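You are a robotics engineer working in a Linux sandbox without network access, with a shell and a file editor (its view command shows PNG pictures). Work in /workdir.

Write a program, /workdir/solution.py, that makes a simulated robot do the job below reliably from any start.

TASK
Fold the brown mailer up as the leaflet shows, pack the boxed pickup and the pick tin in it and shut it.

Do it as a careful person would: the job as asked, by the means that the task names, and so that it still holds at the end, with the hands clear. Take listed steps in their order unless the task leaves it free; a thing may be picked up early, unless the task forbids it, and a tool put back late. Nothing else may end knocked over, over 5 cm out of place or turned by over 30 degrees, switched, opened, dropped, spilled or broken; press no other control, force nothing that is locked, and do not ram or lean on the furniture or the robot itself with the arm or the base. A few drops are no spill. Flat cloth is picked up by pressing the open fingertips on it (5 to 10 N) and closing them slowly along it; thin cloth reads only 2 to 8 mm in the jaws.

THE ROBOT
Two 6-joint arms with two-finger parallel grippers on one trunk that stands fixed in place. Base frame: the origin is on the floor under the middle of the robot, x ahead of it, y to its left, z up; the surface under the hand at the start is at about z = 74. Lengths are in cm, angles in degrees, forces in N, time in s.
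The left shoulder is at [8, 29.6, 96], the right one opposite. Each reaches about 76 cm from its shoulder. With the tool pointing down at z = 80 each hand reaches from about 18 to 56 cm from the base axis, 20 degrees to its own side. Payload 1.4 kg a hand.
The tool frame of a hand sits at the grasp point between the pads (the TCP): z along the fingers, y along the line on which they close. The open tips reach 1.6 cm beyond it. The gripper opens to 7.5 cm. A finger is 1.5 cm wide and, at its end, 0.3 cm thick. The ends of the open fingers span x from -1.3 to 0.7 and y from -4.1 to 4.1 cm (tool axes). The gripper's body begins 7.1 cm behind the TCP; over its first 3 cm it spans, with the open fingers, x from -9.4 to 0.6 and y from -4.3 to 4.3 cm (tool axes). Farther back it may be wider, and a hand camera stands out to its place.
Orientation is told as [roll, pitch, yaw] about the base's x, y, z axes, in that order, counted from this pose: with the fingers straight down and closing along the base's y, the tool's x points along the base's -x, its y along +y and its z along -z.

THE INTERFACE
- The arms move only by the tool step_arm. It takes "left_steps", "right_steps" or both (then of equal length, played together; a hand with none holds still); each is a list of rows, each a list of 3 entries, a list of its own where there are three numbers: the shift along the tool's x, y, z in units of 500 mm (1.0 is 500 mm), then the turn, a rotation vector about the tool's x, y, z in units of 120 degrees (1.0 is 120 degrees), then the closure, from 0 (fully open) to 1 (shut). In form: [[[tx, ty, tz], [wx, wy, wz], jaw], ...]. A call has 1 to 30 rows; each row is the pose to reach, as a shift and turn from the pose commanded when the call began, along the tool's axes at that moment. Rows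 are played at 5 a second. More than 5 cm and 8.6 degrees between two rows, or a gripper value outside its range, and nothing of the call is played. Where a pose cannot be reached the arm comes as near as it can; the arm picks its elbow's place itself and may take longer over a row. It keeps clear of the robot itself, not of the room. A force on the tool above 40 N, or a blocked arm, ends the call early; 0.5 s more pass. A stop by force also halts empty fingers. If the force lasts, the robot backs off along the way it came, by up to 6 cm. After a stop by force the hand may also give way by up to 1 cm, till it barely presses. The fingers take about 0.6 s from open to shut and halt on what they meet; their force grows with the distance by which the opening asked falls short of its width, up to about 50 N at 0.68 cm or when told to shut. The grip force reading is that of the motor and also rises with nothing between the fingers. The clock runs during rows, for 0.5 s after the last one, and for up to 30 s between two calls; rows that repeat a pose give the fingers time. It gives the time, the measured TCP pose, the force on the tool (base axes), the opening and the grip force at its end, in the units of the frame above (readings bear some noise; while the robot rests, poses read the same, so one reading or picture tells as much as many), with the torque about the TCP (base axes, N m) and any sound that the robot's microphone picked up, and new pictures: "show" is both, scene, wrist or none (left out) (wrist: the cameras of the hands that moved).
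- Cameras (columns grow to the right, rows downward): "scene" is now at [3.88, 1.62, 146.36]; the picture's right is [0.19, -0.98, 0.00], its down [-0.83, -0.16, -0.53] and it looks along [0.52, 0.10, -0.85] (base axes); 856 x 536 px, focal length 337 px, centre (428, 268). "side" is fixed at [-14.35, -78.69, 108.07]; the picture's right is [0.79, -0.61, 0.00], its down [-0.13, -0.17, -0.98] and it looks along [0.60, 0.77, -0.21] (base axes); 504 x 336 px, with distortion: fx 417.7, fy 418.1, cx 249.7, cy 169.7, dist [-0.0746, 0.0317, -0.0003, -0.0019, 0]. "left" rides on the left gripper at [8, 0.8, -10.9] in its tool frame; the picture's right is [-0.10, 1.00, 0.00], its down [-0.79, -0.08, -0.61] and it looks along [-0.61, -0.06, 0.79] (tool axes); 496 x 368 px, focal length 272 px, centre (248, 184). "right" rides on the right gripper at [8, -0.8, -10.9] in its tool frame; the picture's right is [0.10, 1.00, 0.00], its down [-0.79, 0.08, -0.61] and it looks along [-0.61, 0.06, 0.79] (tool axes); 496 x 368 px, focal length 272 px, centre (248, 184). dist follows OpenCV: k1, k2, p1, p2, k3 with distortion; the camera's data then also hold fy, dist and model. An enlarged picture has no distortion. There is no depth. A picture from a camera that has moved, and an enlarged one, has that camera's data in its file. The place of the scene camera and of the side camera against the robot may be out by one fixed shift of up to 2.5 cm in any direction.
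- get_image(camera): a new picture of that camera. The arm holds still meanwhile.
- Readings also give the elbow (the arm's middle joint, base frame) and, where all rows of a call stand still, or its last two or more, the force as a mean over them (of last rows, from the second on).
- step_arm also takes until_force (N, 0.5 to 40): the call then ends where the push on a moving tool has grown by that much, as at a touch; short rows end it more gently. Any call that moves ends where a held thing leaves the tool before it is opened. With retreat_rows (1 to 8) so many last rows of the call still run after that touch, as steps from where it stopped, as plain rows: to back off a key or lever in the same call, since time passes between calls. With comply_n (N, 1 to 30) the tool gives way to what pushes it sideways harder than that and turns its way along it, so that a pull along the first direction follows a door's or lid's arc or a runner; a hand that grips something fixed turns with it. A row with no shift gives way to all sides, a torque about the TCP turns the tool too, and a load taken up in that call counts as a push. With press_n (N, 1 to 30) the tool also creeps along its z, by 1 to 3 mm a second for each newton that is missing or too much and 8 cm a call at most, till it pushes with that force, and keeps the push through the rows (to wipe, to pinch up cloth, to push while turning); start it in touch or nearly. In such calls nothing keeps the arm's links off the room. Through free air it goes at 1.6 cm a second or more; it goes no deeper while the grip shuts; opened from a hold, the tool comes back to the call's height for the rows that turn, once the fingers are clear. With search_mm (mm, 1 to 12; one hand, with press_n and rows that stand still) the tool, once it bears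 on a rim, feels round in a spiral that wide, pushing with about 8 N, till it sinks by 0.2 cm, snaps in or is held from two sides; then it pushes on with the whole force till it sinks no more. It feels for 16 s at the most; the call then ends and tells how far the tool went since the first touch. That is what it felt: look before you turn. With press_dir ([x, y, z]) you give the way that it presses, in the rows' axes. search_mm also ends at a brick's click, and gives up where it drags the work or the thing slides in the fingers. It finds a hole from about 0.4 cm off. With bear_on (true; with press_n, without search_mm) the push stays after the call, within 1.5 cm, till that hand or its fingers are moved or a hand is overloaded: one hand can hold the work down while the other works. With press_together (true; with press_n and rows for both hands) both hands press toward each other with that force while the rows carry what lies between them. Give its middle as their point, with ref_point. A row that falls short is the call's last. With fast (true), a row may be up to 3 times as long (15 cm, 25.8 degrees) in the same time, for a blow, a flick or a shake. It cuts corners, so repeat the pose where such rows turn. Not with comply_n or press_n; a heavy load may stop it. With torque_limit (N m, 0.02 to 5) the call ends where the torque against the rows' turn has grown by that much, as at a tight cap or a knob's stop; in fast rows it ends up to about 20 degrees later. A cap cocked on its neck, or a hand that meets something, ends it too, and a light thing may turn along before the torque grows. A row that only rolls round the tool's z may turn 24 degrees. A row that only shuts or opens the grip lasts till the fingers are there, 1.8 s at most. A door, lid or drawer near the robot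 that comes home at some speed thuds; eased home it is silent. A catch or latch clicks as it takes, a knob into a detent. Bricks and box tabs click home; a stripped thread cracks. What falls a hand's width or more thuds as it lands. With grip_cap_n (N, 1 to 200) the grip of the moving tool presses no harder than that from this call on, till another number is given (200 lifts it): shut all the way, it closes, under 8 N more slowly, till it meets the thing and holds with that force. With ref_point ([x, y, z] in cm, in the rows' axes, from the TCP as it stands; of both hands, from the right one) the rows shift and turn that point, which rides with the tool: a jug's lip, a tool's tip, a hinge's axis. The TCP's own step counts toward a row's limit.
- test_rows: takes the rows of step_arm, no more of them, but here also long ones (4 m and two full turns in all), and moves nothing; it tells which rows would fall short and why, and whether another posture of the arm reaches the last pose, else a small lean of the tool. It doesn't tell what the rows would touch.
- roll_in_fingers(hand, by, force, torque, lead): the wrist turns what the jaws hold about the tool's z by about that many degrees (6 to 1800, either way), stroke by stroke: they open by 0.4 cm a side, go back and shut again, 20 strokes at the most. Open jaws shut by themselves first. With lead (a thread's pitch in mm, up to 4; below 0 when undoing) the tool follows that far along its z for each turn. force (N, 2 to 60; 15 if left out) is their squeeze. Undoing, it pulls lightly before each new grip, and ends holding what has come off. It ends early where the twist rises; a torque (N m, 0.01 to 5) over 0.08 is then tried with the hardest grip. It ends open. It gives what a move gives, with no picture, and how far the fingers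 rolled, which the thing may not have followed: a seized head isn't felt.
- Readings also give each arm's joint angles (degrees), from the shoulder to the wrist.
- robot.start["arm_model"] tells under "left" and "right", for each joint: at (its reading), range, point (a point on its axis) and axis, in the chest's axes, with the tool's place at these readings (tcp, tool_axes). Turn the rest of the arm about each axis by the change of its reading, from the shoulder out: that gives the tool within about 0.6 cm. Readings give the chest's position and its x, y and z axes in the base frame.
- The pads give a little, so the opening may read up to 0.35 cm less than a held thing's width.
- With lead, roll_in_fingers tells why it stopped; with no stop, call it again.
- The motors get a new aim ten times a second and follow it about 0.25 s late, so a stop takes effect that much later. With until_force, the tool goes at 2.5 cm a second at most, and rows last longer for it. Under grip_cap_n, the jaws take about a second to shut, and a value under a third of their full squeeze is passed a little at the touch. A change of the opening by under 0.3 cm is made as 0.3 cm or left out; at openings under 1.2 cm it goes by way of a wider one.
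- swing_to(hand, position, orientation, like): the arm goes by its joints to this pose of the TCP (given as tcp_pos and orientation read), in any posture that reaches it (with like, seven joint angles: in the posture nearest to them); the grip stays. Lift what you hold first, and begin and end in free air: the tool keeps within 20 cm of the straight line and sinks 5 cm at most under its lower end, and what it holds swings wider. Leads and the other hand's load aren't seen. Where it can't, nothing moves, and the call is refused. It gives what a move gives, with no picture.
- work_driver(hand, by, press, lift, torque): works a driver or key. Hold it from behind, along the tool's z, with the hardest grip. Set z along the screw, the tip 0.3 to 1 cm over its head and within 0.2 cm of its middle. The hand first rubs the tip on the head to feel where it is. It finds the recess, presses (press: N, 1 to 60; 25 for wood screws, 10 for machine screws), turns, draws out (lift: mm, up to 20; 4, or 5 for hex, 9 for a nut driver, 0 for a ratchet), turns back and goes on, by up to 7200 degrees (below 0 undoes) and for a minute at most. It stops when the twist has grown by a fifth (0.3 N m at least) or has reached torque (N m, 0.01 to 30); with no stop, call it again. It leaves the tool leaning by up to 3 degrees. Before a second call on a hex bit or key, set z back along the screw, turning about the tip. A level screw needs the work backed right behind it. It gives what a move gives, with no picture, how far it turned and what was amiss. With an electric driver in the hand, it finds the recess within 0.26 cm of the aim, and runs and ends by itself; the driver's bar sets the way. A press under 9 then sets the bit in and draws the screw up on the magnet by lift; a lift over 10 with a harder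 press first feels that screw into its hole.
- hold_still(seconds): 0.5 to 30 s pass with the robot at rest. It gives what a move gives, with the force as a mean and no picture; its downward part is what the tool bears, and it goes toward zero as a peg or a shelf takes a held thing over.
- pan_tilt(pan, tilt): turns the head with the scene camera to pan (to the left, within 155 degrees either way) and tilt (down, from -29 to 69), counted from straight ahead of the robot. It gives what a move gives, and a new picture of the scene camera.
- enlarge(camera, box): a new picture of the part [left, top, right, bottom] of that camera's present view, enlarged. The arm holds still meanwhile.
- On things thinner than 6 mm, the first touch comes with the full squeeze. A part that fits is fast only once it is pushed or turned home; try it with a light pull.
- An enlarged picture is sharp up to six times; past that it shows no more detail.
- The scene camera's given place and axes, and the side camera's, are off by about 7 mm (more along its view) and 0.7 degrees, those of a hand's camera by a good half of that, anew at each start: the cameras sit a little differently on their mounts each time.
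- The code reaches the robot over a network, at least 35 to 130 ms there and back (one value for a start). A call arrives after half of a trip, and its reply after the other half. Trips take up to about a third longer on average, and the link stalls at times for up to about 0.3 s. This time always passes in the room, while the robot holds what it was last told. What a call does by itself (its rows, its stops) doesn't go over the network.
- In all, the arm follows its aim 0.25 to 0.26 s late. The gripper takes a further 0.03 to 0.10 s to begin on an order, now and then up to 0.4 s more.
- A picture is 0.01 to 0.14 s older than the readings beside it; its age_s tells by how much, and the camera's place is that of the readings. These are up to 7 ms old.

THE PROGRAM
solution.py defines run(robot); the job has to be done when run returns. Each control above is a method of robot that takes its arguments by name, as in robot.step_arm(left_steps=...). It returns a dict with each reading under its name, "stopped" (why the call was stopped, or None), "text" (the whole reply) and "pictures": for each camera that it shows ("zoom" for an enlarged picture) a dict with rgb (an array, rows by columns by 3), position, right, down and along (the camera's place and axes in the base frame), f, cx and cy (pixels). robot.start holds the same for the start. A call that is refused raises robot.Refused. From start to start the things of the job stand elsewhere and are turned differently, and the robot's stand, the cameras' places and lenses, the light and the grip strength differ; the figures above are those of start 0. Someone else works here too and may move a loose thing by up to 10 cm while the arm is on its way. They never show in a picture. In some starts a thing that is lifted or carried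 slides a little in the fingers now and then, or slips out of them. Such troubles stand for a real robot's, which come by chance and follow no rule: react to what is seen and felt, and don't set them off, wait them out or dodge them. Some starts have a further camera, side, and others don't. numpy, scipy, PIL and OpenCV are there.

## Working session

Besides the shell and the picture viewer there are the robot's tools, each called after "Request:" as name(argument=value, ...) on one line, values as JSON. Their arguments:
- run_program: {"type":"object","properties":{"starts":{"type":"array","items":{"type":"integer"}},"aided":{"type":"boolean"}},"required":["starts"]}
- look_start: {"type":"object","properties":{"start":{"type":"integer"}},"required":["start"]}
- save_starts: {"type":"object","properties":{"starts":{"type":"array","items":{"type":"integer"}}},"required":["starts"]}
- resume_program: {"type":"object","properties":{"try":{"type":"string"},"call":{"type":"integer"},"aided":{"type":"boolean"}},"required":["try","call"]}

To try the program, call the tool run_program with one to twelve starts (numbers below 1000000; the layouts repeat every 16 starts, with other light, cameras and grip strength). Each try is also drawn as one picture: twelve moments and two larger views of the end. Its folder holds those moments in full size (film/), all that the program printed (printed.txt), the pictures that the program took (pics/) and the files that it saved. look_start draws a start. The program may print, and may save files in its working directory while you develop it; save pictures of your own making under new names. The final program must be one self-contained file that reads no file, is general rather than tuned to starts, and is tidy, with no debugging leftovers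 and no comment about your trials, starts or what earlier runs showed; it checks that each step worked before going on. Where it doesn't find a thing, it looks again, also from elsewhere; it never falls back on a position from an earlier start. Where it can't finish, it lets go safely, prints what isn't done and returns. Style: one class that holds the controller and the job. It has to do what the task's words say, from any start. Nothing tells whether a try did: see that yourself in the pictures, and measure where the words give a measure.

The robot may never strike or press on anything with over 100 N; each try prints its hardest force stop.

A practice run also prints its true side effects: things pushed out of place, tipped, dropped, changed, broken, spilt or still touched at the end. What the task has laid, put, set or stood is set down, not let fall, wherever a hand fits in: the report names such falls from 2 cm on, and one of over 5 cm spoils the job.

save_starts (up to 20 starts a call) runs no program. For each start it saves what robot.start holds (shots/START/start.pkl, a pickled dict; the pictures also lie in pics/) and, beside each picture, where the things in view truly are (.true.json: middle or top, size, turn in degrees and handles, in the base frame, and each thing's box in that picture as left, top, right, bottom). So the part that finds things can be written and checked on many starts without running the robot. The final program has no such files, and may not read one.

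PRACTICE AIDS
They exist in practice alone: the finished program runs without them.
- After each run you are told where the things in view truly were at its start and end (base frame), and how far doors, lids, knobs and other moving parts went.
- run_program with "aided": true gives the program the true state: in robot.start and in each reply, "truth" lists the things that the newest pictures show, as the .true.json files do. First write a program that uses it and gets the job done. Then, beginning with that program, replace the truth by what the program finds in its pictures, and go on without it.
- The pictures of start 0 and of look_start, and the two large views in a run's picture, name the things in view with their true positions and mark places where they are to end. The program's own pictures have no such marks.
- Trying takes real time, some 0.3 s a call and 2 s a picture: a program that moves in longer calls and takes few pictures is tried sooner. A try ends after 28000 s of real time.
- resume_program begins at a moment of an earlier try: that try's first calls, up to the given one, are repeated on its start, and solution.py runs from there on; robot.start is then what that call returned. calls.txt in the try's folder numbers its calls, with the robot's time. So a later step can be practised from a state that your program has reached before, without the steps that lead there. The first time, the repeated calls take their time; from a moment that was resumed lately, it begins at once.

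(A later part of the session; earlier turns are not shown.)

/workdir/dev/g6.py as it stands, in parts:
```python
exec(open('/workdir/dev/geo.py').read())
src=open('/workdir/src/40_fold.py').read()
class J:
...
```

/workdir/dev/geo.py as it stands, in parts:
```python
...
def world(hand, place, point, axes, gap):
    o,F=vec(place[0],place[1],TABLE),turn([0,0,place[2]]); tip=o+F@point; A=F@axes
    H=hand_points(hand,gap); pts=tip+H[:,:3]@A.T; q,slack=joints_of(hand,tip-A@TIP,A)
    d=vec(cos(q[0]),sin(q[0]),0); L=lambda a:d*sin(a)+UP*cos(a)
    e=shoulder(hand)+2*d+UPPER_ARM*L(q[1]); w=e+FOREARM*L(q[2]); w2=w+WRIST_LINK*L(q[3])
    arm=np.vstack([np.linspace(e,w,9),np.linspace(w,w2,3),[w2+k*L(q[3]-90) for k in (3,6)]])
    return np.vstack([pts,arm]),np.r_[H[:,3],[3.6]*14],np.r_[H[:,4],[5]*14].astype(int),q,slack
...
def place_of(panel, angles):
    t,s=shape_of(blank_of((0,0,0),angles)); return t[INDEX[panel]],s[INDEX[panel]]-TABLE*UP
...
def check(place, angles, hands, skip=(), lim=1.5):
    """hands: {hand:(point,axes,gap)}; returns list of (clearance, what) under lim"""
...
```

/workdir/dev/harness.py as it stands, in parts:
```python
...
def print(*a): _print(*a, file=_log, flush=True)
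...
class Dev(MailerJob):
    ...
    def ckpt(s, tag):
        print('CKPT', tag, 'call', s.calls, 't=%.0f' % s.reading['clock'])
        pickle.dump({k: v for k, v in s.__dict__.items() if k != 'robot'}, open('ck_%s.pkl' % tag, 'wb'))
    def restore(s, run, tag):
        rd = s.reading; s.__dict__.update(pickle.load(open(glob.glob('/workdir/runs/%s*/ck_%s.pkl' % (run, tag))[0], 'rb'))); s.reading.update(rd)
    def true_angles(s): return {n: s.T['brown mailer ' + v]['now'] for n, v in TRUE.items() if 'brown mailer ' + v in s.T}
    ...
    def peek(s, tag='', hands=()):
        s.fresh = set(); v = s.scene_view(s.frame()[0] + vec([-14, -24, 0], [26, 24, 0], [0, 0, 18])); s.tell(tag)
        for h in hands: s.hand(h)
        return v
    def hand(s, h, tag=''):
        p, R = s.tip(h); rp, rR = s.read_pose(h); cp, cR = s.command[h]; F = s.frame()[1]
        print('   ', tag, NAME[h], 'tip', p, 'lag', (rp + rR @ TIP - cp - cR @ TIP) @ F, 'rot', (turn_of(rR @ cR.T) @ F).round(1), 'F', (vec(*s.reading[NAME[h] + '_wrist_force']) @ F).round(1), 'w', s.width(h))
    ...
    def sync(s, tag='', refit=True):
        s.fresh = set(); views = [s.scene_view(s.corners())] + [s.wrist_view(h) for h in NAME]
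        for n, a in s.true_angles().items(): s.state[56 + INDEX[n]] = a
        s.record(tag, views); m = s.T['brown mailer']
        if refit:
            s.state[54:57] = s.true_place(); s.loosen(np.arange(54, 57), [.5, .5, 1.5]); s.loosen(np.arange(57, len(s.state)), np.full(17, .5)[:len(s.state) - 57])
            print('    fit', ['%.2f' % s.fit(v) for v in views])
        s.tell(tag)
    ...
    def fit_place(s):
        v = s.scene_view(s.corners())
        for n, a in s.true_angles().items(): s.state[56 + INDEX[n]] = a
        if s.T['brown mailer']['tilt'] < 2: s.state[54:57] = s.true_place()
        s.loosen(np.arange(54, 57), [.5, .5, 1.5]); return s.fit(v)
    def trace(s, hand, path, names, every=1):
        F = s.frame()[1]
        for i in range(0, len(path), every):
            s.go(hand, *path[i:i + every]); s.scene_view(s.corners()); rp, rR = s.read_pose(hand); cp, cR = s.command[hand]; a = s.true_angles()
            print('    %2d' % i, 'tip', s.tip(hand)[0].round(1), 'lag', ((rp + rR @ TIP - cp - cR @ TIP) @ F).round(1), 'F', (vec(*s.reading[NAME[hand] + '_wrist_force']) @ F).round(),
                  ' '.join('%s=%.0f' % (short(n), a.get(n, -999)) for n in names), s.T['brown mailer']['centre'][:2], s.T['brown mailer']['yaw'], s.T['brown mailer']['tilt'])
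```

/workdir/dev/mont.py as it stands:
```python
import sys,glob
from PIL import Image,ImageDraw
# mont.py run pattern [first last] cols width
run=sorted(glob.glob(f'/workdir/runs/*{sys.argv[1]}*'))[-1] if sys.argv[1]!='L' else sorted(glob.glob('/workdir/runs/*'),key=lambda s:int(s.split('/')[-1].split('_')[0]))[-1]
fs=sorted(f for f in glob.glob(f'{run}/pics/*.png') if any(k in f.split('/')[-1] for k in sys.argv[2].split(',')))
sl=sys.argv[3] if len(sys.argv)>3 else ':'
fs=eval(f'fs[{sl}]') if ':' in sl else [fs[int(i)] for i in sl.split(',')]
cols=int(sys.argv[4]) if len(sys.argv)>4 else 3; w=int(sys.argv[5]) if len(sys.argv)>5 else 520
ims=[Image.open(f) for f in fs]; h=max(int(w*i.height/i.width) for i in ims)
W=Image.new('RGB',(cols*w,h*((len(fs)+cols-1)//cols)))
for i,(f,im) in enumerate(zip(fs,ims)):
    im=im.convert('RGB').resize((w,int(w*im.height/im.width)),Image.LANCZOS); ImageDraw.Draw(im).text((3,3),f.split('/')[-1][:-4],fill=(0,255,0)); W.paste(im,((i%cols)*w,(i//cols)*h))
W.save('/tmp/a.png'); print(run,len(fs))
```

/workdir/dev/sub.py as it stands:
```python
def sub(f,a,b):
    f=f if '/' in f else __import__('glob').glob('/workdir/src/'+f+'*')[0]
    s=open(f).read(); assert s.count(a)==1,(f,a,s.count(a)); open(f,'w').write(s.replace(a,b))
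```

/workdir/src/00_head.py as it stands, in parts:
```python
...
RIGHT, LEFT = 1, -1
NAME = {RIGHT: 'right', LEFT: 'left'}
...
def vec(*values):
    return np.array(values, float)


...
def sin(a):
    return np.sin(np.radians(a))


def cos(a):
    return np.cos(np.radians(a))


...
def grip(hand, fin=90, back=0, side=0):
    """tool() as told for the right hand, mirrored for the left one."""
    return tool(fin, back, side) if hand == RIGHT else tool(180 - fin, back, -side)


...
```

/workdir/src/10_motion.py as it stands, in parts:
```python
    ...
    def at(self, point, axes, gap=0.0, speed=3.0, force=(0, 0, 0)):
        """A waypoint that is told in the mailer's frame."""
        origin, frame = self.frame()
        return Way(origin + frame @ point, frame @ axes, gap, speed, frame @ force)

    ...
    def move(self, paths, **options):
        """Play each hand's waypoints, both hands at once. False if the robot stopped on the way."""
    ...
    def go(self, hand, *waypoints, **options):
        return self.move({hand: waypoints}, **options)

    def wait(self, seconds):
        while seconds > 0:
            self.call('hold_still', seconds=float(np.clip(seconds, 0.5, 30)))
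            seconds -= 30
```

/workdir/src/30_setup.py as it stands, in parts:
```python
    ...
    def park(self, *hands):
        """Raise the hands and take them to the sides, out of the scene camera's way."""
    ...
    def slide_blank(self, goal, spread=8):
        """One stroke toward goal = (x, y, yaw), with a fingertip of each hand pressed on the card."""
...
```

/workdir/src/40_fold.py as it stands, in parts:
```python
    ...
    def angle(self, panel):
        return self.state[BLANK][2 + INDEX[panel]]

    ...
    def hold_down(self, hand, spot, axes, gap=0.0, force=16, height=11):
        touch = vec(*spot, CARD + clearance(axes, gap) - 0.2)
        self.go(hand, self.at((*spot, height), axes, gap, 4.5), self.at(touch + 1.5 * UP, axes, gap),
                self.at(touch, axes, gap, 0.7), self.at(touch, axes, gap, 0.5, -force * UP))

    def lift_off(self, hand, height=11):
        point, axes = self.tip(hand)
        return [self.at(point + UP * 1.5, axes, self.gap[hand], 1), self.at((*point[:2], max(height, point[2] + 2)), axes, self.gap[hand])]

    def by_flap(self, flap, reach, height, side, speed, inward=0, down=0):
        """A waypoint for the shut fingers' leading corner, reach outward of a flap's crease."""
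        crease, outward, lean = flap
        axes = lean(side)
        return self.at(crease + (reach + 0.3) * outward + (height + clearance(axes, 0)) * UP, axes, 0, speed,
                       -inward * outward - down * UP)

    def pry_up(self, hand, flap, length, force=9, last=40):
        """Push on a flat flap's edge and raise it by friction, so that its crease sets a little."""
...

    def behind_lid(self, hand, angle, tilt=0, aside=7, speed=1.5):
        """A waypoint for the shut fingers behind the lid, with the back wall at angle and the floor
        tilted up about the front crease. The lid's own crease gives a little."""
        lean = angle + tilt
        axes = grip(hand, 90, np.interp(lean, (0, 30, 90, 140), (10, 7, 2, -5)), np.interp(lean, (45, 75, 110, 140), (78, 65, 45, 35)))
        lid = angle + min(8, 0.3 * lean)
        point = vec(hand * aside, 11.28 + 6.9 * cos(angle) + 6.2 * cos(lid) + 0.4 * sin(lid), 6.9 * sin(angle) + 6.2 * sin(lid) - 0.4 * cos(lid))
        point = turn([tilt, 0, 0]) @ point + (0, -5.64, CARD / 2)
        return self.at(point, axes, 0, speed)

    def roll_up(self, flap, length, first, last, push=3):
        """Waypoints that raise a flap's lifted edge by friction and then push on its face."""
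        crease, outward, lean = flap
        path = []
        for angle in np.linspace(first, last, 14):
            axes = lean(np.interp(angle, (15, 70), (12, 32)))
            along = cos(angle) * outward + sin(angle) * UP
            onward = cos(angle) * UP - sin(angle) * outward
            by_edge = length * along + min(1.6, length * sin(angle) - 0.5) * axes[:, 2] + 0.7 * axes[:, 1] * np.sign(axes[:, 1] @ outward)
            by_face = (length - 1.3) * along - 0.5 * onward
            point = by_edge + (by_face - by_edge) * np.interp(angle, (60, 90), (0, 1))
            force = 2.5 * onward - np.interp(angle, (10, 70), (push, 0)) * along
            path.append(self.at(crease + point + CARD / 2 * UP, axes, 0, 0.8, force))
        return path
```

View /tmp/a.png

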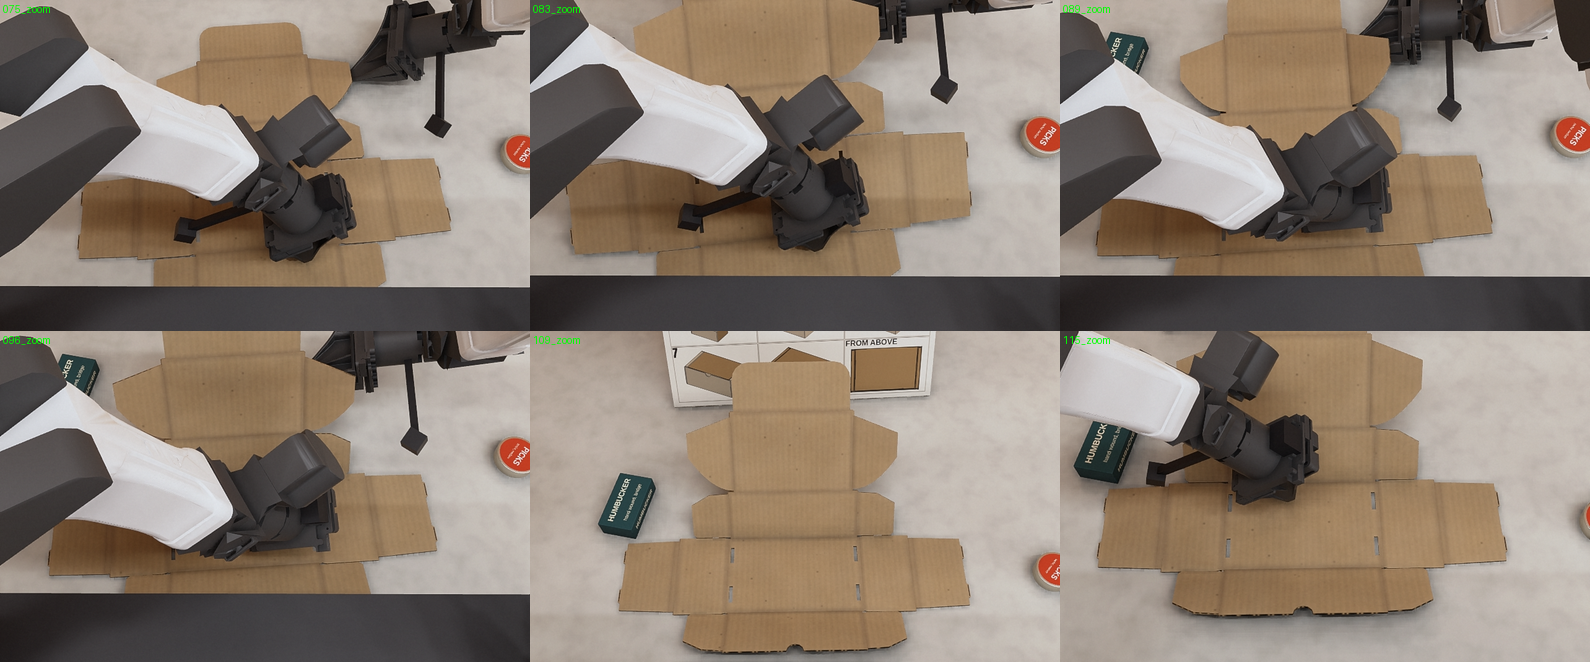

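```bash
cd /workdir; python3 - <<'E'
exec(open('dev/sub.py').read())
sub('40',"np.interp(angle, (15, 70), (12, 32))","np.interp(angle, (25, 80), (8, 30))")
E
cat > dev/e18.py <<'E'
def run(robot):
    d=Dev(robot); d.restore('034','slid'); h=RIGHT
    d.hold_down(-h,(-1*h,3),grip(-h,180,38,0),0,18); d.fit_place(); d.peek('hold',(-h,))
    flap=(vec(2*h,-5.64,0),vec(0,-1,0),lambda sd:grip(h,180,33,-sd))
    path=d.roll_up(flap,6.81,d.angle('front')+3,150)
    d.go(h,d.by_flap(flap,7.5,9,5,4.5),d.by_flap(flap,7.5,1.0,5,1.5)); d.peek('by',(h,))
    d.trace(h,path,['front','back'],2); d.hand(-h); d.wait(10); d.go(h,*path[-2:4:-1]); d.peek('rest')
    d.go(h,*d.lift_off(h)); d.go(-h,*d.lift_off(-h)); d.park(); d.sync('front'); d.ckpt('front')
E
dev/mk e18
```

```text
(no output)
```

Request:
resume_program(try="034_start13", call=87, aided=true)

```text
start 13: the program ran to its end; ended at 178 s after 28 calls; force stops 0; side effects: none; picture: runs/035_start13/film.png
truly, at the start (base frame, cm): brown mailer middle [35.2, -3.3, 74.1], turned -79.0 degrees; boxed pickup middle [46.8, 24.4, 75.3], turned -12.0 degrees; brown mailer inside top [35.6, -3.2, 74.3], turned -79.0 degrees; pick tin middle [36.5, -35.6, 74.8], turned 139.0 degrees; brown mailer left outer wall middle [32.9, 9.3, 74.1], turned to -0.0 degrees (shut 90.0, open 0.0); brown mailer left wall top middle [32.2, 13.0, 74.1], turned to 0.0 degrees (shut 90.0, open 0.0); brown mailer left front ear middle [24.3, 6.4, 74.1], turned to -0.0 degrees (shut 90.0, open 0.0); brown mailer left inner wall middle [31.5, 16.6, 74.1], turned to 0.0 degrees (shut 90.0, open 0.0); brown mailer left back ear middle [41.9, 9.6, 74.1], turned to 0.0 degrees (shut 90.0, open 0.0); brown mailer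 front wall middle [26.3, -5.0, 74.1], turned to 0.0 degrees (shut 90.0, open 0.0); brown mailer back wall middle [44.2, -1.6, 74.1], turned to -0.0 degrees (shut 90.0, open 0.0); brown mailer right wall top middle [38.3, -19.6, 74.1], turned to 0.0 degrees (shut 90.0, open 0.0); brown mailer right inner wall middle [38.9, -23.3, 74.1], turned to 0.0 degrees (shut 90.0, open 0.0); brown mailer right front ear middle [28.5, -16.3, 74.1], turned to -0.0 degrees (shut 90.0, open 0.0); brown mailer right outer wall middle [37.6, -15.9, 74.1], turned to -0.0 degrees (shut 90.0, open 0.0); brown mailer left lid wing middle [51.0, 10.6, 74.1], turned to 0.0 degrees (shut 90.0, open 0.0)
truly, at the end (base frame, cm): brown mailer middle [36.4, 0.2, 74.1], turned -89.0 degrees; boxed pickup middle [46.8, 24.4, 75.3], turned -12.0 degrees; brown mailer inside top [36.8, 0.2, 74.3], turned -89.0 degrees; pick tin middle [36.5, -35.6, 74.8], turned 139.0 degrees; brown mailer left inner wall middle [36.0, 20.5, 74.2], turned to 0.1 degrees (shut 90.0, open 0.0); brown mailer right inner wall middle [36.9, -20.1, 74.2], turned to 0.0 degrees (shut 90.0, open 0.0); brown mailer left wall top middle [36.1, 16.8, 74.2], turned to 0.3 degrees (shut 90.0, open 0.0); brown mailer right wall top middle [36.8, -16.4, 74.2], turned to 0.2 degrees (shut 90.0, open 0.0); brown mailer left front ear middle [29.8, 11.5, 77.4], turned to -11.6 degrees (shut 90.0, open 0.0); brown mailer right front ear middle [30.3, -11.4, 77.4], turned to -11.6 degrees (shut 90.0, open 0.0); brown mailer left outer wall middle [36.2, 13.0, 74.2], turned to 0.0 degrees (shut 90.0, open 0.0); brown mailer right outer wall middle [36.7, -12.6, 74.2], turned to 0.0 degrees (shut 90.0, open 0.0); brown mailer left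 back ear middle [44.1, 11.9, 76.6], turned to 0.0 degrees (shut 90.0, open 0.0); brown mailer left lid wing middle [50.2, 11.3, 83.3], turned to 0.0 degrees (shut 90.0, open 0.0); brown mailer right back ear middle [44.6, -11.1, 76.6], turned to 0.0 degrees (shut 90.0, open 0.0); brown mailer right lid wing middle [50.2, -10.2, 83.8], turned to 15.4 degrees (shut 90.0, open 0.0)
truly, parts that move: brown mailer left outer wall turns from 90 (shut) to 0 (open) degrees: -0 at the start, -0 to 2.5 on the way, 0 at the end; brown mailer left wall top turns from 90 (shut) to 0 (open) degrees: 0 at the start, 0 to 0.3 on the way, 0.3 at the end; brown mailer left front ear turns from 90 (shut) to 0 (open) degrees: -0 at the start, -25.4 to 1.5 on the way, -11.6 at the end; brown mailer left inner wall turns from 90 (shut) to 0 (open) degrees: 0 at the start, 0 to 0.1 on the way, 0.1 at the end; brown mailer left back ear turns from 90 (shut) to 0 (open) degrees: 0 at the start, 0 to 0 on the way, 0 at the end; brown mailer front wall turns from 90 (shut) to 0 (open) degrees: 0 at the start, 0 to 145.7 on the way, 86.4 at the end; brown mailer back wall turns from 90 (shut) to 0 (open) degrees: -0 at the start, -0 to 103.3 on the way, 47.7 at the end; brown mailer right wall top turns from 90 (shut) to 0 (open) degrees: 0 at the start, 0 to 0.2 on the way, 0.2 at the end
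```

```bash
cd /workdir; dev/l; python3 dev/mont.py L zoom -6: 3 530
```

```text
== runs/035_start13
hold       t=142 [36.4, 0.1, 74.1] -89.0 0 front=24 back=48 tuck?=-1 Rw=15 Lfe=1
     left tip [-1.4   2.69  0.18] lag [2.44 1.58 1.94] rot [ 2.8 -6.5 -0.7] F [-2.8 -0.8 23.2] w 0.0
by         t=146 [36.4, 0.1, 74.1] -89.0 0 front=24 back=48 tuck?=-1 Rw=15 Lfe=1
     right tip [  2.08 -13.46   1.42] lag [ 0.08 -0.02  0.07] rot [-0.4 -0.1 -0.1] F [0.2 0.8 2.8] w 0.0
     0 tip [  1.6 -11.7   2.4] lag [ 0.9 -1.4 -0.9] F [-0. -1. -1.] front=30 back=48 [36.4, 0.1] -89.0 0
     2 tip [  1.6 -10.6   3.7] lag [ 0.8 -1.9 -1.1] F [-2. -5.  0.] front=43 back=48 [36.4, 0.1] -89.0 0
     4 tip [ 1.6 -7.9  5.1] lag [ 0.3 -1.4 -0.8] F [-2. -3. -1.] front=68 back=48 [36.5, 0.1] -89.0 0
     6 tip [ 1.8 -6.3  5.5] lag [-0.2 -1.2 -0.6] F [-0. -4. -0.] front=84 back=48 [36.5, 0.1] -89.0 0
     8 tip [ 1.8 -4.4  5.4] lag [-0.2 -0.9 -0.3] F [ 1. -5.  0.] front=105 back=48 [36.5, 0.1] -89.0 0
    10 tip [ 1.9 -2.6  4.6] lag [-0.4 -0.5 -0.1] F [ 0. -3.  1.] front=127 back=48 [36.5, 0.1] -89.0 0
    12 tip [ 1.9 -1.5  3.4] lag [-0.4 -0.4  0.3] F [  6. -11.  14.] front=144 back=48 [36.5, 0.1] -89.0 0
     left tip [-1.4   2.78  0.18] lag [2.44 1.67 1.94] rot [ 2.9 -6.6 -0.7] F [-3.2 -1.1 23.2] w 0.0
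rest       t=171 [36.5, 0.1, 74.1] -89.0 0 front=86 back=48 tuck?=-1 Rfe=-12 Rw?=15 Lfe=-12
    fit ['0.70', '0.71', '0.72']
front      t=178 [36.4, 0.2, 74.1] -89.0 0 front?=86 back?=48 tuck?=-1 Rfe=-12 Rw=15 Lfe=-12
CKPT front call 115 t=178
/workdir/runs/035_start13 6
```

View /tmp/a.png

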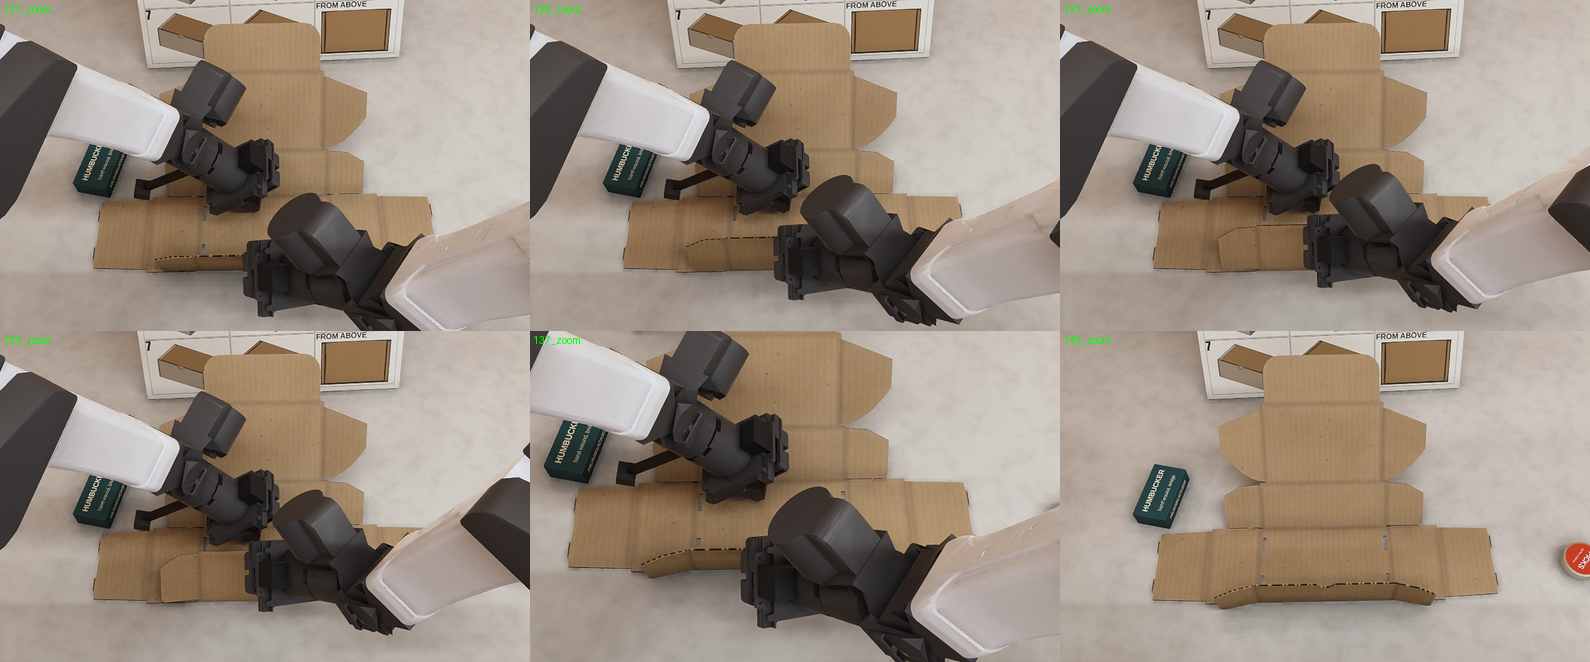

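```bash
cd /workdir
cat >> dev/geo.py <<'E'
def best(place, cases, hand, options, other=None, skip=(), top=4, gap=0):
    """cases: [(point, angles)]; options: (fin,back,side) list"""
    out=[]
    for o in options:
        worst=[]
        for p,a in cases:
            hs={hand:(np.array(p,float),grip(hand,*o),gap)}
            if other: hs[-hand]=other
            r=[x for x in check(place,a,hs,skip,9) if not x[1].startswith('RL'[hand>0]+':')]
            worst.append(r[0])
            if r[0][0]<-1.5: break
        out.append((min(worst),o))
    out.sort(key=lambda x:-x[0][0])
    for (c,w),o in out[:top]: print('   ',o,'%.1f'%c,w)
E
cat > dev/g7.py <<'E'
exec(open('/workdir/dev/geo.py').read())
from itertools import product
h=RIGHT; P=(36.5,0,-90); A={'back':84,'front':86,('wing',1):16}
print('holder')
for spot in ((-2,-1.5),(-4,-1.5),(-2,0),(-5,0)):
    print(spot); best(P,[((*spot,.4),A)],LEFT,list(product((90,110,130,150,180),(10,20,30,40),(-30,-15,0,15,30))),top=3)
def ear(wall,a,r=3.7,z=3.6):
    t,s=place_of((wall+' ear',h),{**A,(wall+' ear',h):a}); y=(5.64+z)*(1 if wall=='back' else -1)
    return t@vec(9+r,y,-.6)+s,{**A,(wall+' ear',h):a}
for wall in ('front','back'):
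    for angs in ((-15,20),(50,90),(120,155),(-15,20,50,90,120,155)):
        print(wall,angs); best(P,[ear(wall,a) for a in angs],h,list(product((90,120,150,180),(0,15,30,45),(-30,-15,0,15,30,45,60))),skip=[(h,(wall+' ear',h))],top=3)
E
time python3 dev/g7.py
```

```text
holder
(-2, -1.5)
    (180, 10, 0) 1.2 L:tuck/arm
    (180, 20, 0) 1.2 L:tuck/arm
    (150, 20, 0) 0.9 L:Lfe/camera
(-4, -1.5)
    (180, 10, 0) 1.1 L:tuck/arm
    (180, 20, 0) 1.0 L:tuck/arm
    (150, 20, 0) 1.0 L:front/finger
(-2, 0)
    (90, 30, 0) 1.1 L:lid/finger
    (90, 30, 15) 0.6 L:front/body
    (90, 30, -15) 0.6 L:front/body
(-5, 0)
    (90, 30, 0) 1.1 L:lid/finger
    (90, 30, 15) 0.8 L:Lfe/body
    (90, 30, -15) 0.6 L:front/body
front (-15, 20)
    (150, 45, 15) 3.1 R:front/finger
    (90, 0, 60) 3.0 R:deck/camera
    (180, 45, 0) 2.9 R:front/finger
front (50, 90)
    (180, 45, 0) 2.9 R:front/finger
    (90, 15, 60) 2.7 R:Rw/finger
    (150, 45, 0) 2.3 R:front/finger
front (120, 155)
    (180, 0, 0) 1.0 R:front/finger
    (180, 15, 0) 1.0 R:front/finger
    (180, 30, 0) 0.8 R:front/finger
front (-15, 20, 50, 90, 120, 155)
    (180, 30, 0) 0.8 R:front/finger
    (180, 15, 0) 0.8 R:front/finger
    (180, 45, 0) 0.7 R:front/finger
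back (-15, 20)
    (90, 0, 60) 3.2 R:back/tip
    (120, 15, 60) 3.2 R:back/tip
    (90, 15, 60) 3.1 R:back/tip
back (50, 90)
    (180, 45, -30) 2.8 R:Rw/body
    (180, 0, -30) 2.4 R:front/body
    (180, 30, -30) 2.3 R:Rw/body
back (120, 155)
    (180, 0, -30) 1.7 R:back/tip
    (150, 45, -15) 1.6 R:back/tip
    (180, 15, -30) 1.6 R:back/tip
back (-15, 20, 50, 90, 120, 155)
    (180, 45, -30) -0.1 R:Rw/finger
    (90, 30, 60) -0.1 R:Rw/finger
    (180, 0, -30) -0.1 R:Rw/finger
real	0m24.934s
user	0m23.668s
sys	0m0.898s
```

```bash
cd /workdir; cat > dev/g7.py <<'E'
exec(open('/workdir/dev/geo.py').read())
from itertools import product
h=RIGHT; P=(36.5,0,-90); A={'back':84,'front':86,('wing',1):16}
def ear(wall,a,r=3.7,z=3.4):
    t,s=place_of((wall+' ear',h),{**A,(wall+' ear',h):a}); y=(5.64+z)*(1 if wall=='back' else -1)
    return t@vec(9+r,y,-.6)+s,{**A,(wall+' ear',h):a,('front ear',h):95 if wall=='back' else a}
for wall in ('back',):
    for angs in ((-25,0),(20,40),(60,90),(120,140),(155,)):
        print(wall,angs); best(P,[ear(wall,a) for a in angs],h,list(product((90,110,130),(0,15,30,45),(15,30,45,60))),skip=[(h,(wall+' ear',h))],top=4)
print('without front ear')
def ear(wall,a,r=3.7,z=3.4):
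    t,s=place_of((wall+' ear',h),{**A,(wall+' ear',h):a}); y=(5.64+z)*(1 if wall=='back' else -1)
    return t@vec(9+r,y,-.6)+s,{**A,(wall+' ear',h):a}
for wall in ('back',):
    for angs in ((20,40),(60,90),(120,140),(155,)):
        print(wall,angs); best(P,[ear(wall,a) for a in angs],h,list(product((90,110,130),(0,15,30,45),(15,30,45,60))),skip=[(h,(wall+' ear',h))],top=4)
E
time python3 dev/g7.py
```

```text
back (-25, 0)
    (110, 15, 60) 3.2 R:back/tip
    (90, 0, 60) 3.2 R:back/tip
    (90, 15, 60) 3.0 R:back/tip
    (130, 30, 45) 2.9 R:Rw/body
back (20, 40)
    (90, 15, 60) 3.3 R:back/tip
    (90, 0, 60) 3.2 R:back/tip
    (110, 15, 60) 3.2 R:back/tip
    (110, 0, 60) 3.1 R:back/tip
back (60, 90)
    (90, 30, 60) 2.4 R:Rfe/tip
    (110, 45, 60) 2.1 R:table/camera
    (90, 15, 60) 2.0 R:Rw/body
    (90, 45, 45) 1.5 R:Rfe/finger
back (120, 140)
    (90, 45, 15) 0.3 R:Rw/finger
    (90, 30, 60) 0.2 R:Rw/body
    (110, 45, 60) 0.0 R:Rw/finger
    (90, 45, 45) 0.0 R:Rw/finger
back (155,)
    (90, 45, 60) 0.4 R:ik[ 22  48 184 112 -17  61]
    (90, 45, 15) -0.1 R:Rw/finger
    (90, 30, 60) -0.1 R:Rw/finger
    (90, 45, 45) -0.1 R:Rw/finger
without front ear
back (20, 40)
    (90, 15, 60) 3.3 R:back/tip
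    (90, 0, 60) 3.2 R:back/tip
    (110, 15, 60) 3.2 R:back/tip
    (110, 0, 60) 3.1 R:back/tip
back (60, 90)
    (90, 30, 60) 2.5 R:Rw/finger
    (110, 45, 60) 2.1 R:table/camera
    (90, 15, 60) 2.0 R:Rw/body
    (90, 45, 45) 1.6 R:Rw/finger
back (120, 140)
    (90, 45, 15) 0.3 R:Rw/finger
    (90, 30, 60) 0.2 R:Rw/body
    (110, 45, 60) 0.0 R:Rw/finger
    (90, 45, 45) 0.0 R:Rw/finger
back (155,)
    (90, 45, 60) 0.4 R:ik[ 22  48 184 112 -17  61]
    (90, 45, 15) -0.1 R:Rw/finger
    (90, 30, 60) -0.1 R:Rw/finger
    (90, 45, 45) -0.1 R:Rw/finger
real	0m6.908s
user	0m6.685s
sys	0m0.336s
```

```bash
cd /workdir; python3 - <<'E'
exec(open('dev/sub.py').read())
sub('40','''    def behind_lid(self, hand, angle, tilt=0, aside=7, speed=1.5):''','''    def behind_lid(self, hand, angle, tilt=0, aside=7, speed=1.5, radius=6.2):''')
sub('40','''6.9 * cos(angle) + 6.2 * cos(lid) + 0.4 * sin(lid), 6.9 * sin(angle) + 6.2 * sin(lid) - 0.4 * cos(lid))''','''6.9 * cos(angle) + radius * cos(lid) + 0.4 * sin(lid),
                    6.9 * sin(angle) + radius * sin(lid) - 0.4 * cos(lid))''')
open('src/40_fold.py','a').write('''
    def behind_ear(self, hand, wall, angle, radius=3.7, speed=1.0, push=2.0):
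        """A waypoint for the shut fingers on the outer face of a standing wall's ear."""
        ear = (wall + ' ear', hand)
        turned, shift = self.place_of(ear, {ear: angle})
        point = turned @ vec(hand * (9 + radius), 9.0 if wall == 'back' else -9.0, -0.6) + shift
        if wall == 'back':
            axes = grip(hand, 90, np.interp(angle, (20, 75, 130), (10, 30, 42)), np.interp(angle, (75, 130), (60, 50)))
        else:
            axes = grip(hand, 180, 32, 0)
        return self.at(point, axes, 0, speed, push * turned[:, 2])
''')
E
cat > dev/e19.py <<'E'
def run(robot):
    d=Dev(robot); d.restore('035','front'); h=RIGHT
    d.hold_down(-h,(-18.5*h,0),grip(-h,180,38,0),7.5,22); d.fit_place(); d.peek('hold',(-h,))
    a=d.angle('back')-12; w=d.behind_lid(h,a,0,18,4.5)
    d.go(h,w._replace(point=w.point+vec(0,-3,6)),w,d.behind_lid(h,a)); d.peek('in',(h,))
    path=[d.behind_lid(h,a,radius=np.interp(a,(100,140),(6.2,2.5))) for a in range(55,146,10)]
    d.trace(h,path,['back','lid','front'],2); d.hand(-h); d.wait(10)
    d.go(h,*path[-2:1:-1]); d.peek('rest')
    d.go(h,d.behind_lid(h,72,aside=17))
    d.move({k:d.lift_off(k) for k in NAME}); d.park(); d.sync('B'); d.ckpt('B')
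    for h in (RIGHT,LEFT):
        d.hold_down(-h,(-4*h,-1.3),grip(-h,180,20,0),0,20,13); d.fit_place(); d.peek('hold',(-h,))
        for wall in ('back','front'):
            ear=(wall+' ear',h); w=d.behind_ear(h,wall,d.angle(ear)-18,7,3,0)
            d.go(h,w._replace(point=w.point+vec(0,-3*h,9),speed=4.5),w,d.behind_ear(h,wall,d.angle(ear)-18,push=0)); d.peek('by',(h,))
            path=[d.behind_ear(h,wall,a) for a in range(5,156,15)]
            d.trace(h,path,[ear,wall,'lid'],3 if h==RIGHT else 11); d.wait(6)
            d.go(h,*[d.behind_ear(h,wall,a,push=0) for a in (140,120,100,80,65)]); d.peek('rest')
            w=d.behind_ear(h,wall,65,push=0,speed=3); d.go(h,w._replace(point=w.point+vec(0,-6*h,7)))
        d.go(-h,*d.lift_off(-h,13)); d.park(); d.sync('ears'); d.ckpt('ears%d'%h)
E
dev/mk e19
```

```text
(no output)
```

Request:
resume_program(try="035_start13", call=115, aided=true)

```text
start 13: the program ran to its end; ended at 186 s after 5 calls; force stops 0; side effects: spares box left inner is still touched; picture: runs/036_start13/film.png
truly, at the start (base frame, cm): brown mailer middle [35.2, -3.3, 74.1], turned -79.0 degrees; boxed pickup middle [46.8, 24.4, 75.3], turned -12.0 degrees; brown mailer inside top [35.6, -3.2, 74.3], turned -79.0 degrees; pick tin middle [36.5, -35.6, 74.8], turned 139.0 degrees; brown mailer left outer wall middle [32.9, 9.3, 74.1], turned to -0.0 degrees (shut 90.0, open 0.0); brown mailer left wall top middle [32.2, 13.0, 74.1], turned to 0.0 degrees (shut 90.0, open 0.0); brown mailer left front ear middle [24.3, 6.4, 74.1], turned to -0.0 degrees (shut 90.0, open 0.0); brown mailer left inner wall middle [31.5, 16.6, 74.1], turned to 0.0 degrees (shut 90.0, open 0.0); brown mailer left back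 ear middle [41.9, 9.6, 74.1], turned to 0.0 degrees (shut 90.0, open 0.0); brown mailer front wall middle [26.3, -5.0, 74.1], turned to 0.0 degrees (shut 90.0, open 0.0); brown mailer back wall middle [44.2, -1.6, 74.1], turned to -0.0 degrees (shut 90.0, open 0.0); brown mailer right wall top middle [38.3, -19.6, 74.1], turned to 0.0 degrees (shut 90.0, open 0.0); brown mailer right inner wall middle [38.9, -23.3, 74.1], turned to 0.0 degrees (shut 90.0, open 0.0); brown mailer right front ear middle [28.5, -16.3, 74.1], turned to -0.0 degrees (shut 90.0, open 0.0); brown mailer right outer wall middle [37.6, -15.9, 74.1], turned to -0.0 degrees (shut 90.0, open 0.0); brown mailer left lid wing middle [51.0, 10.6, 74.1], turned to 0.0 degrees (shut 90.0, open 0.0)
truly, at the end (base frame, cm): brown mailer middle [36.4, 0.2, 74.2], turned -89.0 degrees; boxed pickup middle [46.8, 24.4, 75.3], turned -12.0 degrees; brown mailer inside top [36.8, 0.2, 74.3], turned -89.0 degrees; pick tin middle [36.5, -35.6, 74.8], turned 139.0 degrees; brown mailer left inner wall middle [36.0, 20.5, 74.1], turned to 0.2 degrees (shut 90.0, open 0.0); brown mailer left wall top middle [36.1, 16.8, 74.1], turned to -0.2 degrees (shut 90.0, open 0.0); brown mailer left outer wall middle [36.2, 13.0, 74.2], turned to -0.0 degrees (shut 90.0, open 0.0); brown mailer left front ear middle [29.8, 11.5, 77.4], turned to -11.6 degrees (shut 90.0, open 0.0); brown mailer left back ear middle [44.1, 11.9, 76.6], turned to 0.0 degrees (shut 90.0, open 0.0); brown mailer right lid wing middle [50.2, -10.2, 83.8], turned to 15.4 degrees (shut 90.0, open 0.0); brown mailer left lid wing middle [50.2, 11.3, 83.3], turned to 0.0 degrees (shut 90.0, open 0.0); brown mailer right back ear middle [44.6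, -11.1, 76.6], turned to 0.0 degrees (shut 90.0, open 0.0); brown mailer right inner wall middle [36.9, -20.1, 74.2], turned to 0.0 degrees (shut 90.0, open 0.0); brown mailer front wall middle [30.6, 0.1, 77.6], turned to 86.4 degrees (shut 90.0, open 0.0); brown mailer back wall middle [44.4, 0.4, 76.7], turned to 47.7 degrees (shut 90.0, open 0.0); brown mailer right wall top middle [36.8, -16.4, 74.2], turned to 0.2 degrees (shut 90.0, open 0.0)
truly, parts that move: brown mailer left outer wall turns from 90 (shut) to 0 (open) degrees: -0 at the start, -0 to -0 on the way, -0 at the end; brown mailer left wall top turns from 90 (shut) to 0 (open) degrees: 0 at the start, -0.2 to 0.3 on the way, -0.2 at the end; brown mailer left front ear turns from 90 (shut) to 0 (open) degrees: -0 at the start, -25.4 to 1.2 on the way, -11.6 at the end; brown mailer left inner wall turns from 90 (shut) to 0 (open) degrees: 0 at the start, 0 to 0.2 on the way, 0.2 at the end; brown mailer left back ear turns from 90 (shut) to 0 (open) degrees: 0 at the start, 0 to 0 on the way, 0 at the end; brown mailer front wall turns from 90 (shut) to 0 (open) degrees: 0 at the start, 0 to 145.7 on the way, 86.4 at the end; brown mailer back wall turns from 90 (shut) to 0 (open) degrees: -0 at the start, -0 to 47.7 on the way, 47.7 at the end; brown mailer right wall top turns from 90 (shut) to 0 (open) degrees: 0 at the start, 0 to 0.2 on the way, 0.2 at the end
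```

```bash
cd /workdir; dev/l; python3 dev/mont.py L zoom 7::3 4 400
```

```text
== runs/036_start13
hold       t=184 [36.4, 0.2, 74.2] -89.0 0 front=86 back=48 tuck=-1 Rfe?=-12 Rw?=15 Lfe=-12
     left tip [-18.83  -0.39   0.2 ] lag [1.91 0.71 1.33] rot [ 1.2 -6.   0.2] F [-1.5  1.3 24. ] w 7.49
IK 118 right slack -14 [-10.  87.  87. 203. -79. -25.]
SHORT 119 right hand o(row 8: joint 4 at its end (1 is at the shoulder); short by 2.2 cm and 5.0 degrees)
abort      t=186 [36.4, 0.2, 74.2] -89.0 0 front=86 back=48 tuck?=-1 Rfe?=-12 Rw=15 Lfe=-12
     right tip [24.23 11.67 14.98] lag [-13.86  18.8   -3.86] rot [ -0.2  54.2 -13.5] F [-2.5 -5.7  0.5] w 0.0
     left tip [-18.82  -0.4    0.2 ] lag [1.92 0.7  1.33] rot [ 1.2 -6.1  0.3] F [-1.7  0.8 23.4] w 7.49Traceback (most recent call last):
  File "/workdir/dev/mont.py", line 9, in <module>
    ims=[Image.open(f) for f in fs]; h=max(int(w*i.height/i.width) for i in ims)
                                       ~~~^^^^^^^^^^^^^^^^^^^^^^^^^^^^^^^^^^^^^^
ValueError: max() iterable argument is empty
```

View /tmp/a.png

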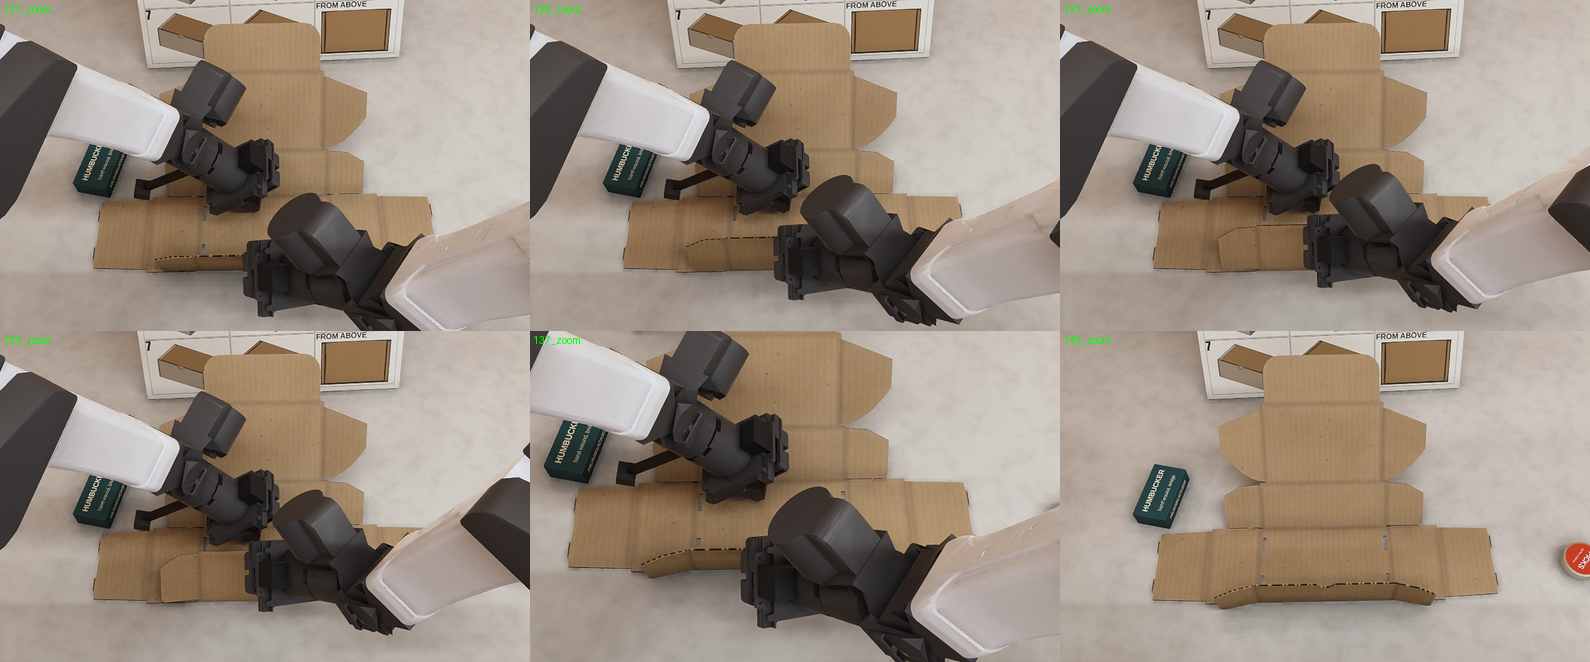

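```bash
cd /workdir; cat > dev/g6.py <<'E'
exec(open('/workdir/dev/geo.py').read())
src=open('/workdir/src/40_fold.py').read()
class J:
    def at(s,p,a,g=0,*k): return (np.array(p,float),a,g)
exec('class K(J):\n'+src); k=K(); h=RIGHT
for o in ((90,7,78),(90,7,68),(90,7,60),(90,20,68),(90,20,78),(100,10,70),(110,10,70),(90,0,60),(90,-10,50)):
    print(o,[[int(world(h,P,k.behind_lid(h,a,0,s)[0]+(0,0,z),grip(h,*o),0)[4]) for a,s,z in ((36,21,6),(36,17,0),(36,9,0),(60,9,0))] for P in ((36.5,0,-90),(38,-3,-85),(38,3,-95))])
E
python3 dev/g6.py
```

```text
(90, 7, 78) [[7, 9, 13, 13], [-55, -33, 10, 10], [10, 12, 18, 19]]
(90, 7, 68) [[19, 19, 22, 22], [-38, -18, 20, 20], [20, 21, 26, 27]]
(90, 7, 60) [[22, 28, 30, 30], [-30, -10, 25, 28], [28, 29, 33, 34]]
(90, 20, 68) [[21, 23, 30, 31], [19, 20, 25, 25], [25, 28, 36, 37]]
(90, 20, 78) [[12, 15, 24, 24], [9, 11, 18, 17], [17, 21, 31, 32]]
(100, 10, 70) [[-18, 14, 18, 18], [-68, -51, -22, 17], [17, 17, 20, 21]]
(110, 10, 70) [[-55, -43, -25, 15], [-103, -90, -70, -35], [-29, -18, 12, 17]]
(90, 0, 60) [[-12, 18, 28, 28], [-59, -41, -21, 21], [19, 28, 30, 30]]
(90, -10, 50) [[-44, -32, -26, 13], [-87, -72, -61, -29], [-25, -15, -16, 25]]
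```

```bash
cd /workdir
python3 - <<'E'
s=open('dev/e19.py').read(); ears=s[s.index("    for h in (RIGHT,LEFT):"):]
open('dev/e19.py','w').write('''def run(robot):
    d=Dev(robot); d.restore('015','slid'); h=RIGHT; N=['front','back','lid',('wing',h)]
    d.slide_blank(vec(34,2,-92),8); d.park(); d.sync('P1')
    d.hold_down(-h,(.5*h,18.5),grip(-h,90,25,15)); d.fit_place()
    flap=(vec(8.2*h,18.7,0),vec(h,0,0),lambda sd:grip(h,90,18,sd))
    d.go(h,d.by_flap(flap,7,9,0,4.5))
    for i in range(3):
        d.pry_up(h,flap,5.85,9); d.peek('pried'); d.fit_place()
        if d.true_angles()['wing',h]>6: break
    d.go(h,d.by_flap(flap,7,1.5,40,2),d.by_flap(flap,6.8,.1,40,.7),d.by_flap(flap,4.4,.1,52,.7),d.by_flap(flap,4.7,.1,55,.7))
    d.go(-h,*d.lift_off(-h,5))
    d.hold_down(-h,(5*h,-8),grip(-h,180,30,15),height=5); d.fit_place()
    d.go(h,d.behind_lid(h,2,5,12.3,1),d.behind_lid(h,3,6,9,1)); d.peek('in',(h,))
    path=[d.behind_lid(h,min(10,t/2),t,9) for t in (8,15,22,30,38,45)]
    d.go(h,*path); d.wait(8); d.go(h,*path[-2::-1]); d.peek('down')
    d.go(-h,*d.lift_off(-h,7)); d.peek('free')
    d.hold_down(-h,(4*h,-2),grip(-h,180,28,-14),height=7); d.peek('held',(-h,)); d.fit_place()
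    d.go(h,*[d.behind_lid(h,a,0,9) for a in range(15,101,10)]); d.peek('A'); d.wait(4)
    d.go(h,*[d.behind_lid(h,a,0,9) for a in (90,75,60,48)]); d.peek('rest')
    d.go(-h,*d.lift_off(-h,7)); d.fit_place()
    d.hold_down(-h,(-18.5*h,0),grip(-h,180,38,0),7.5,22,height=7); d.fit_place()
    path=[d.behind_lid(h,a,0,np.interp(a,(55,100),(9,6))) for a in range(55,146,10)]
    d.go(h,*path); d.peek('B',(h,)); d.wait(10)
    d.go(h,*path[-2:1:-1]); d.go(h,d.behind_lid(h,72,aside=17))
    d.move({k:d.lift_off(k) for k in NAME}); d.park(); d.sync('B')
    d.slide_blank(vec(39,0,-90),12); d.park(); d.sync('slid'); d.ckpt('slid')
    d.hold_down(-h,(-1.5*h,2),grip(-h,180,38,-4),0,18); d.fit_place(); d.peek('hold',(-h,))
    flap=(vec(2*h,-5.64,0),vec(0,-1,0),lambda sd:grip(h,180,33,-sd))
    path=d.roll_up(flap,6.81,d.angle('front')+3,143)
    d.go(h,d.by_flap(flap,7.5,9,5,4.5),d.by_flap(flap,7.5,1.0,5,1.5),*path); d.peek('over',(h,-h)); d.wait(10); d.go(h,*path[-2:4:-1])
    d.go(h,*d.lift_off(h)); d.go(-h,*d.lift_off(-h)); d.park(); d.sync('front'); d.ckpt('front')
'''+ears)
E
dev/mk e19
```

```text
(no output)
```

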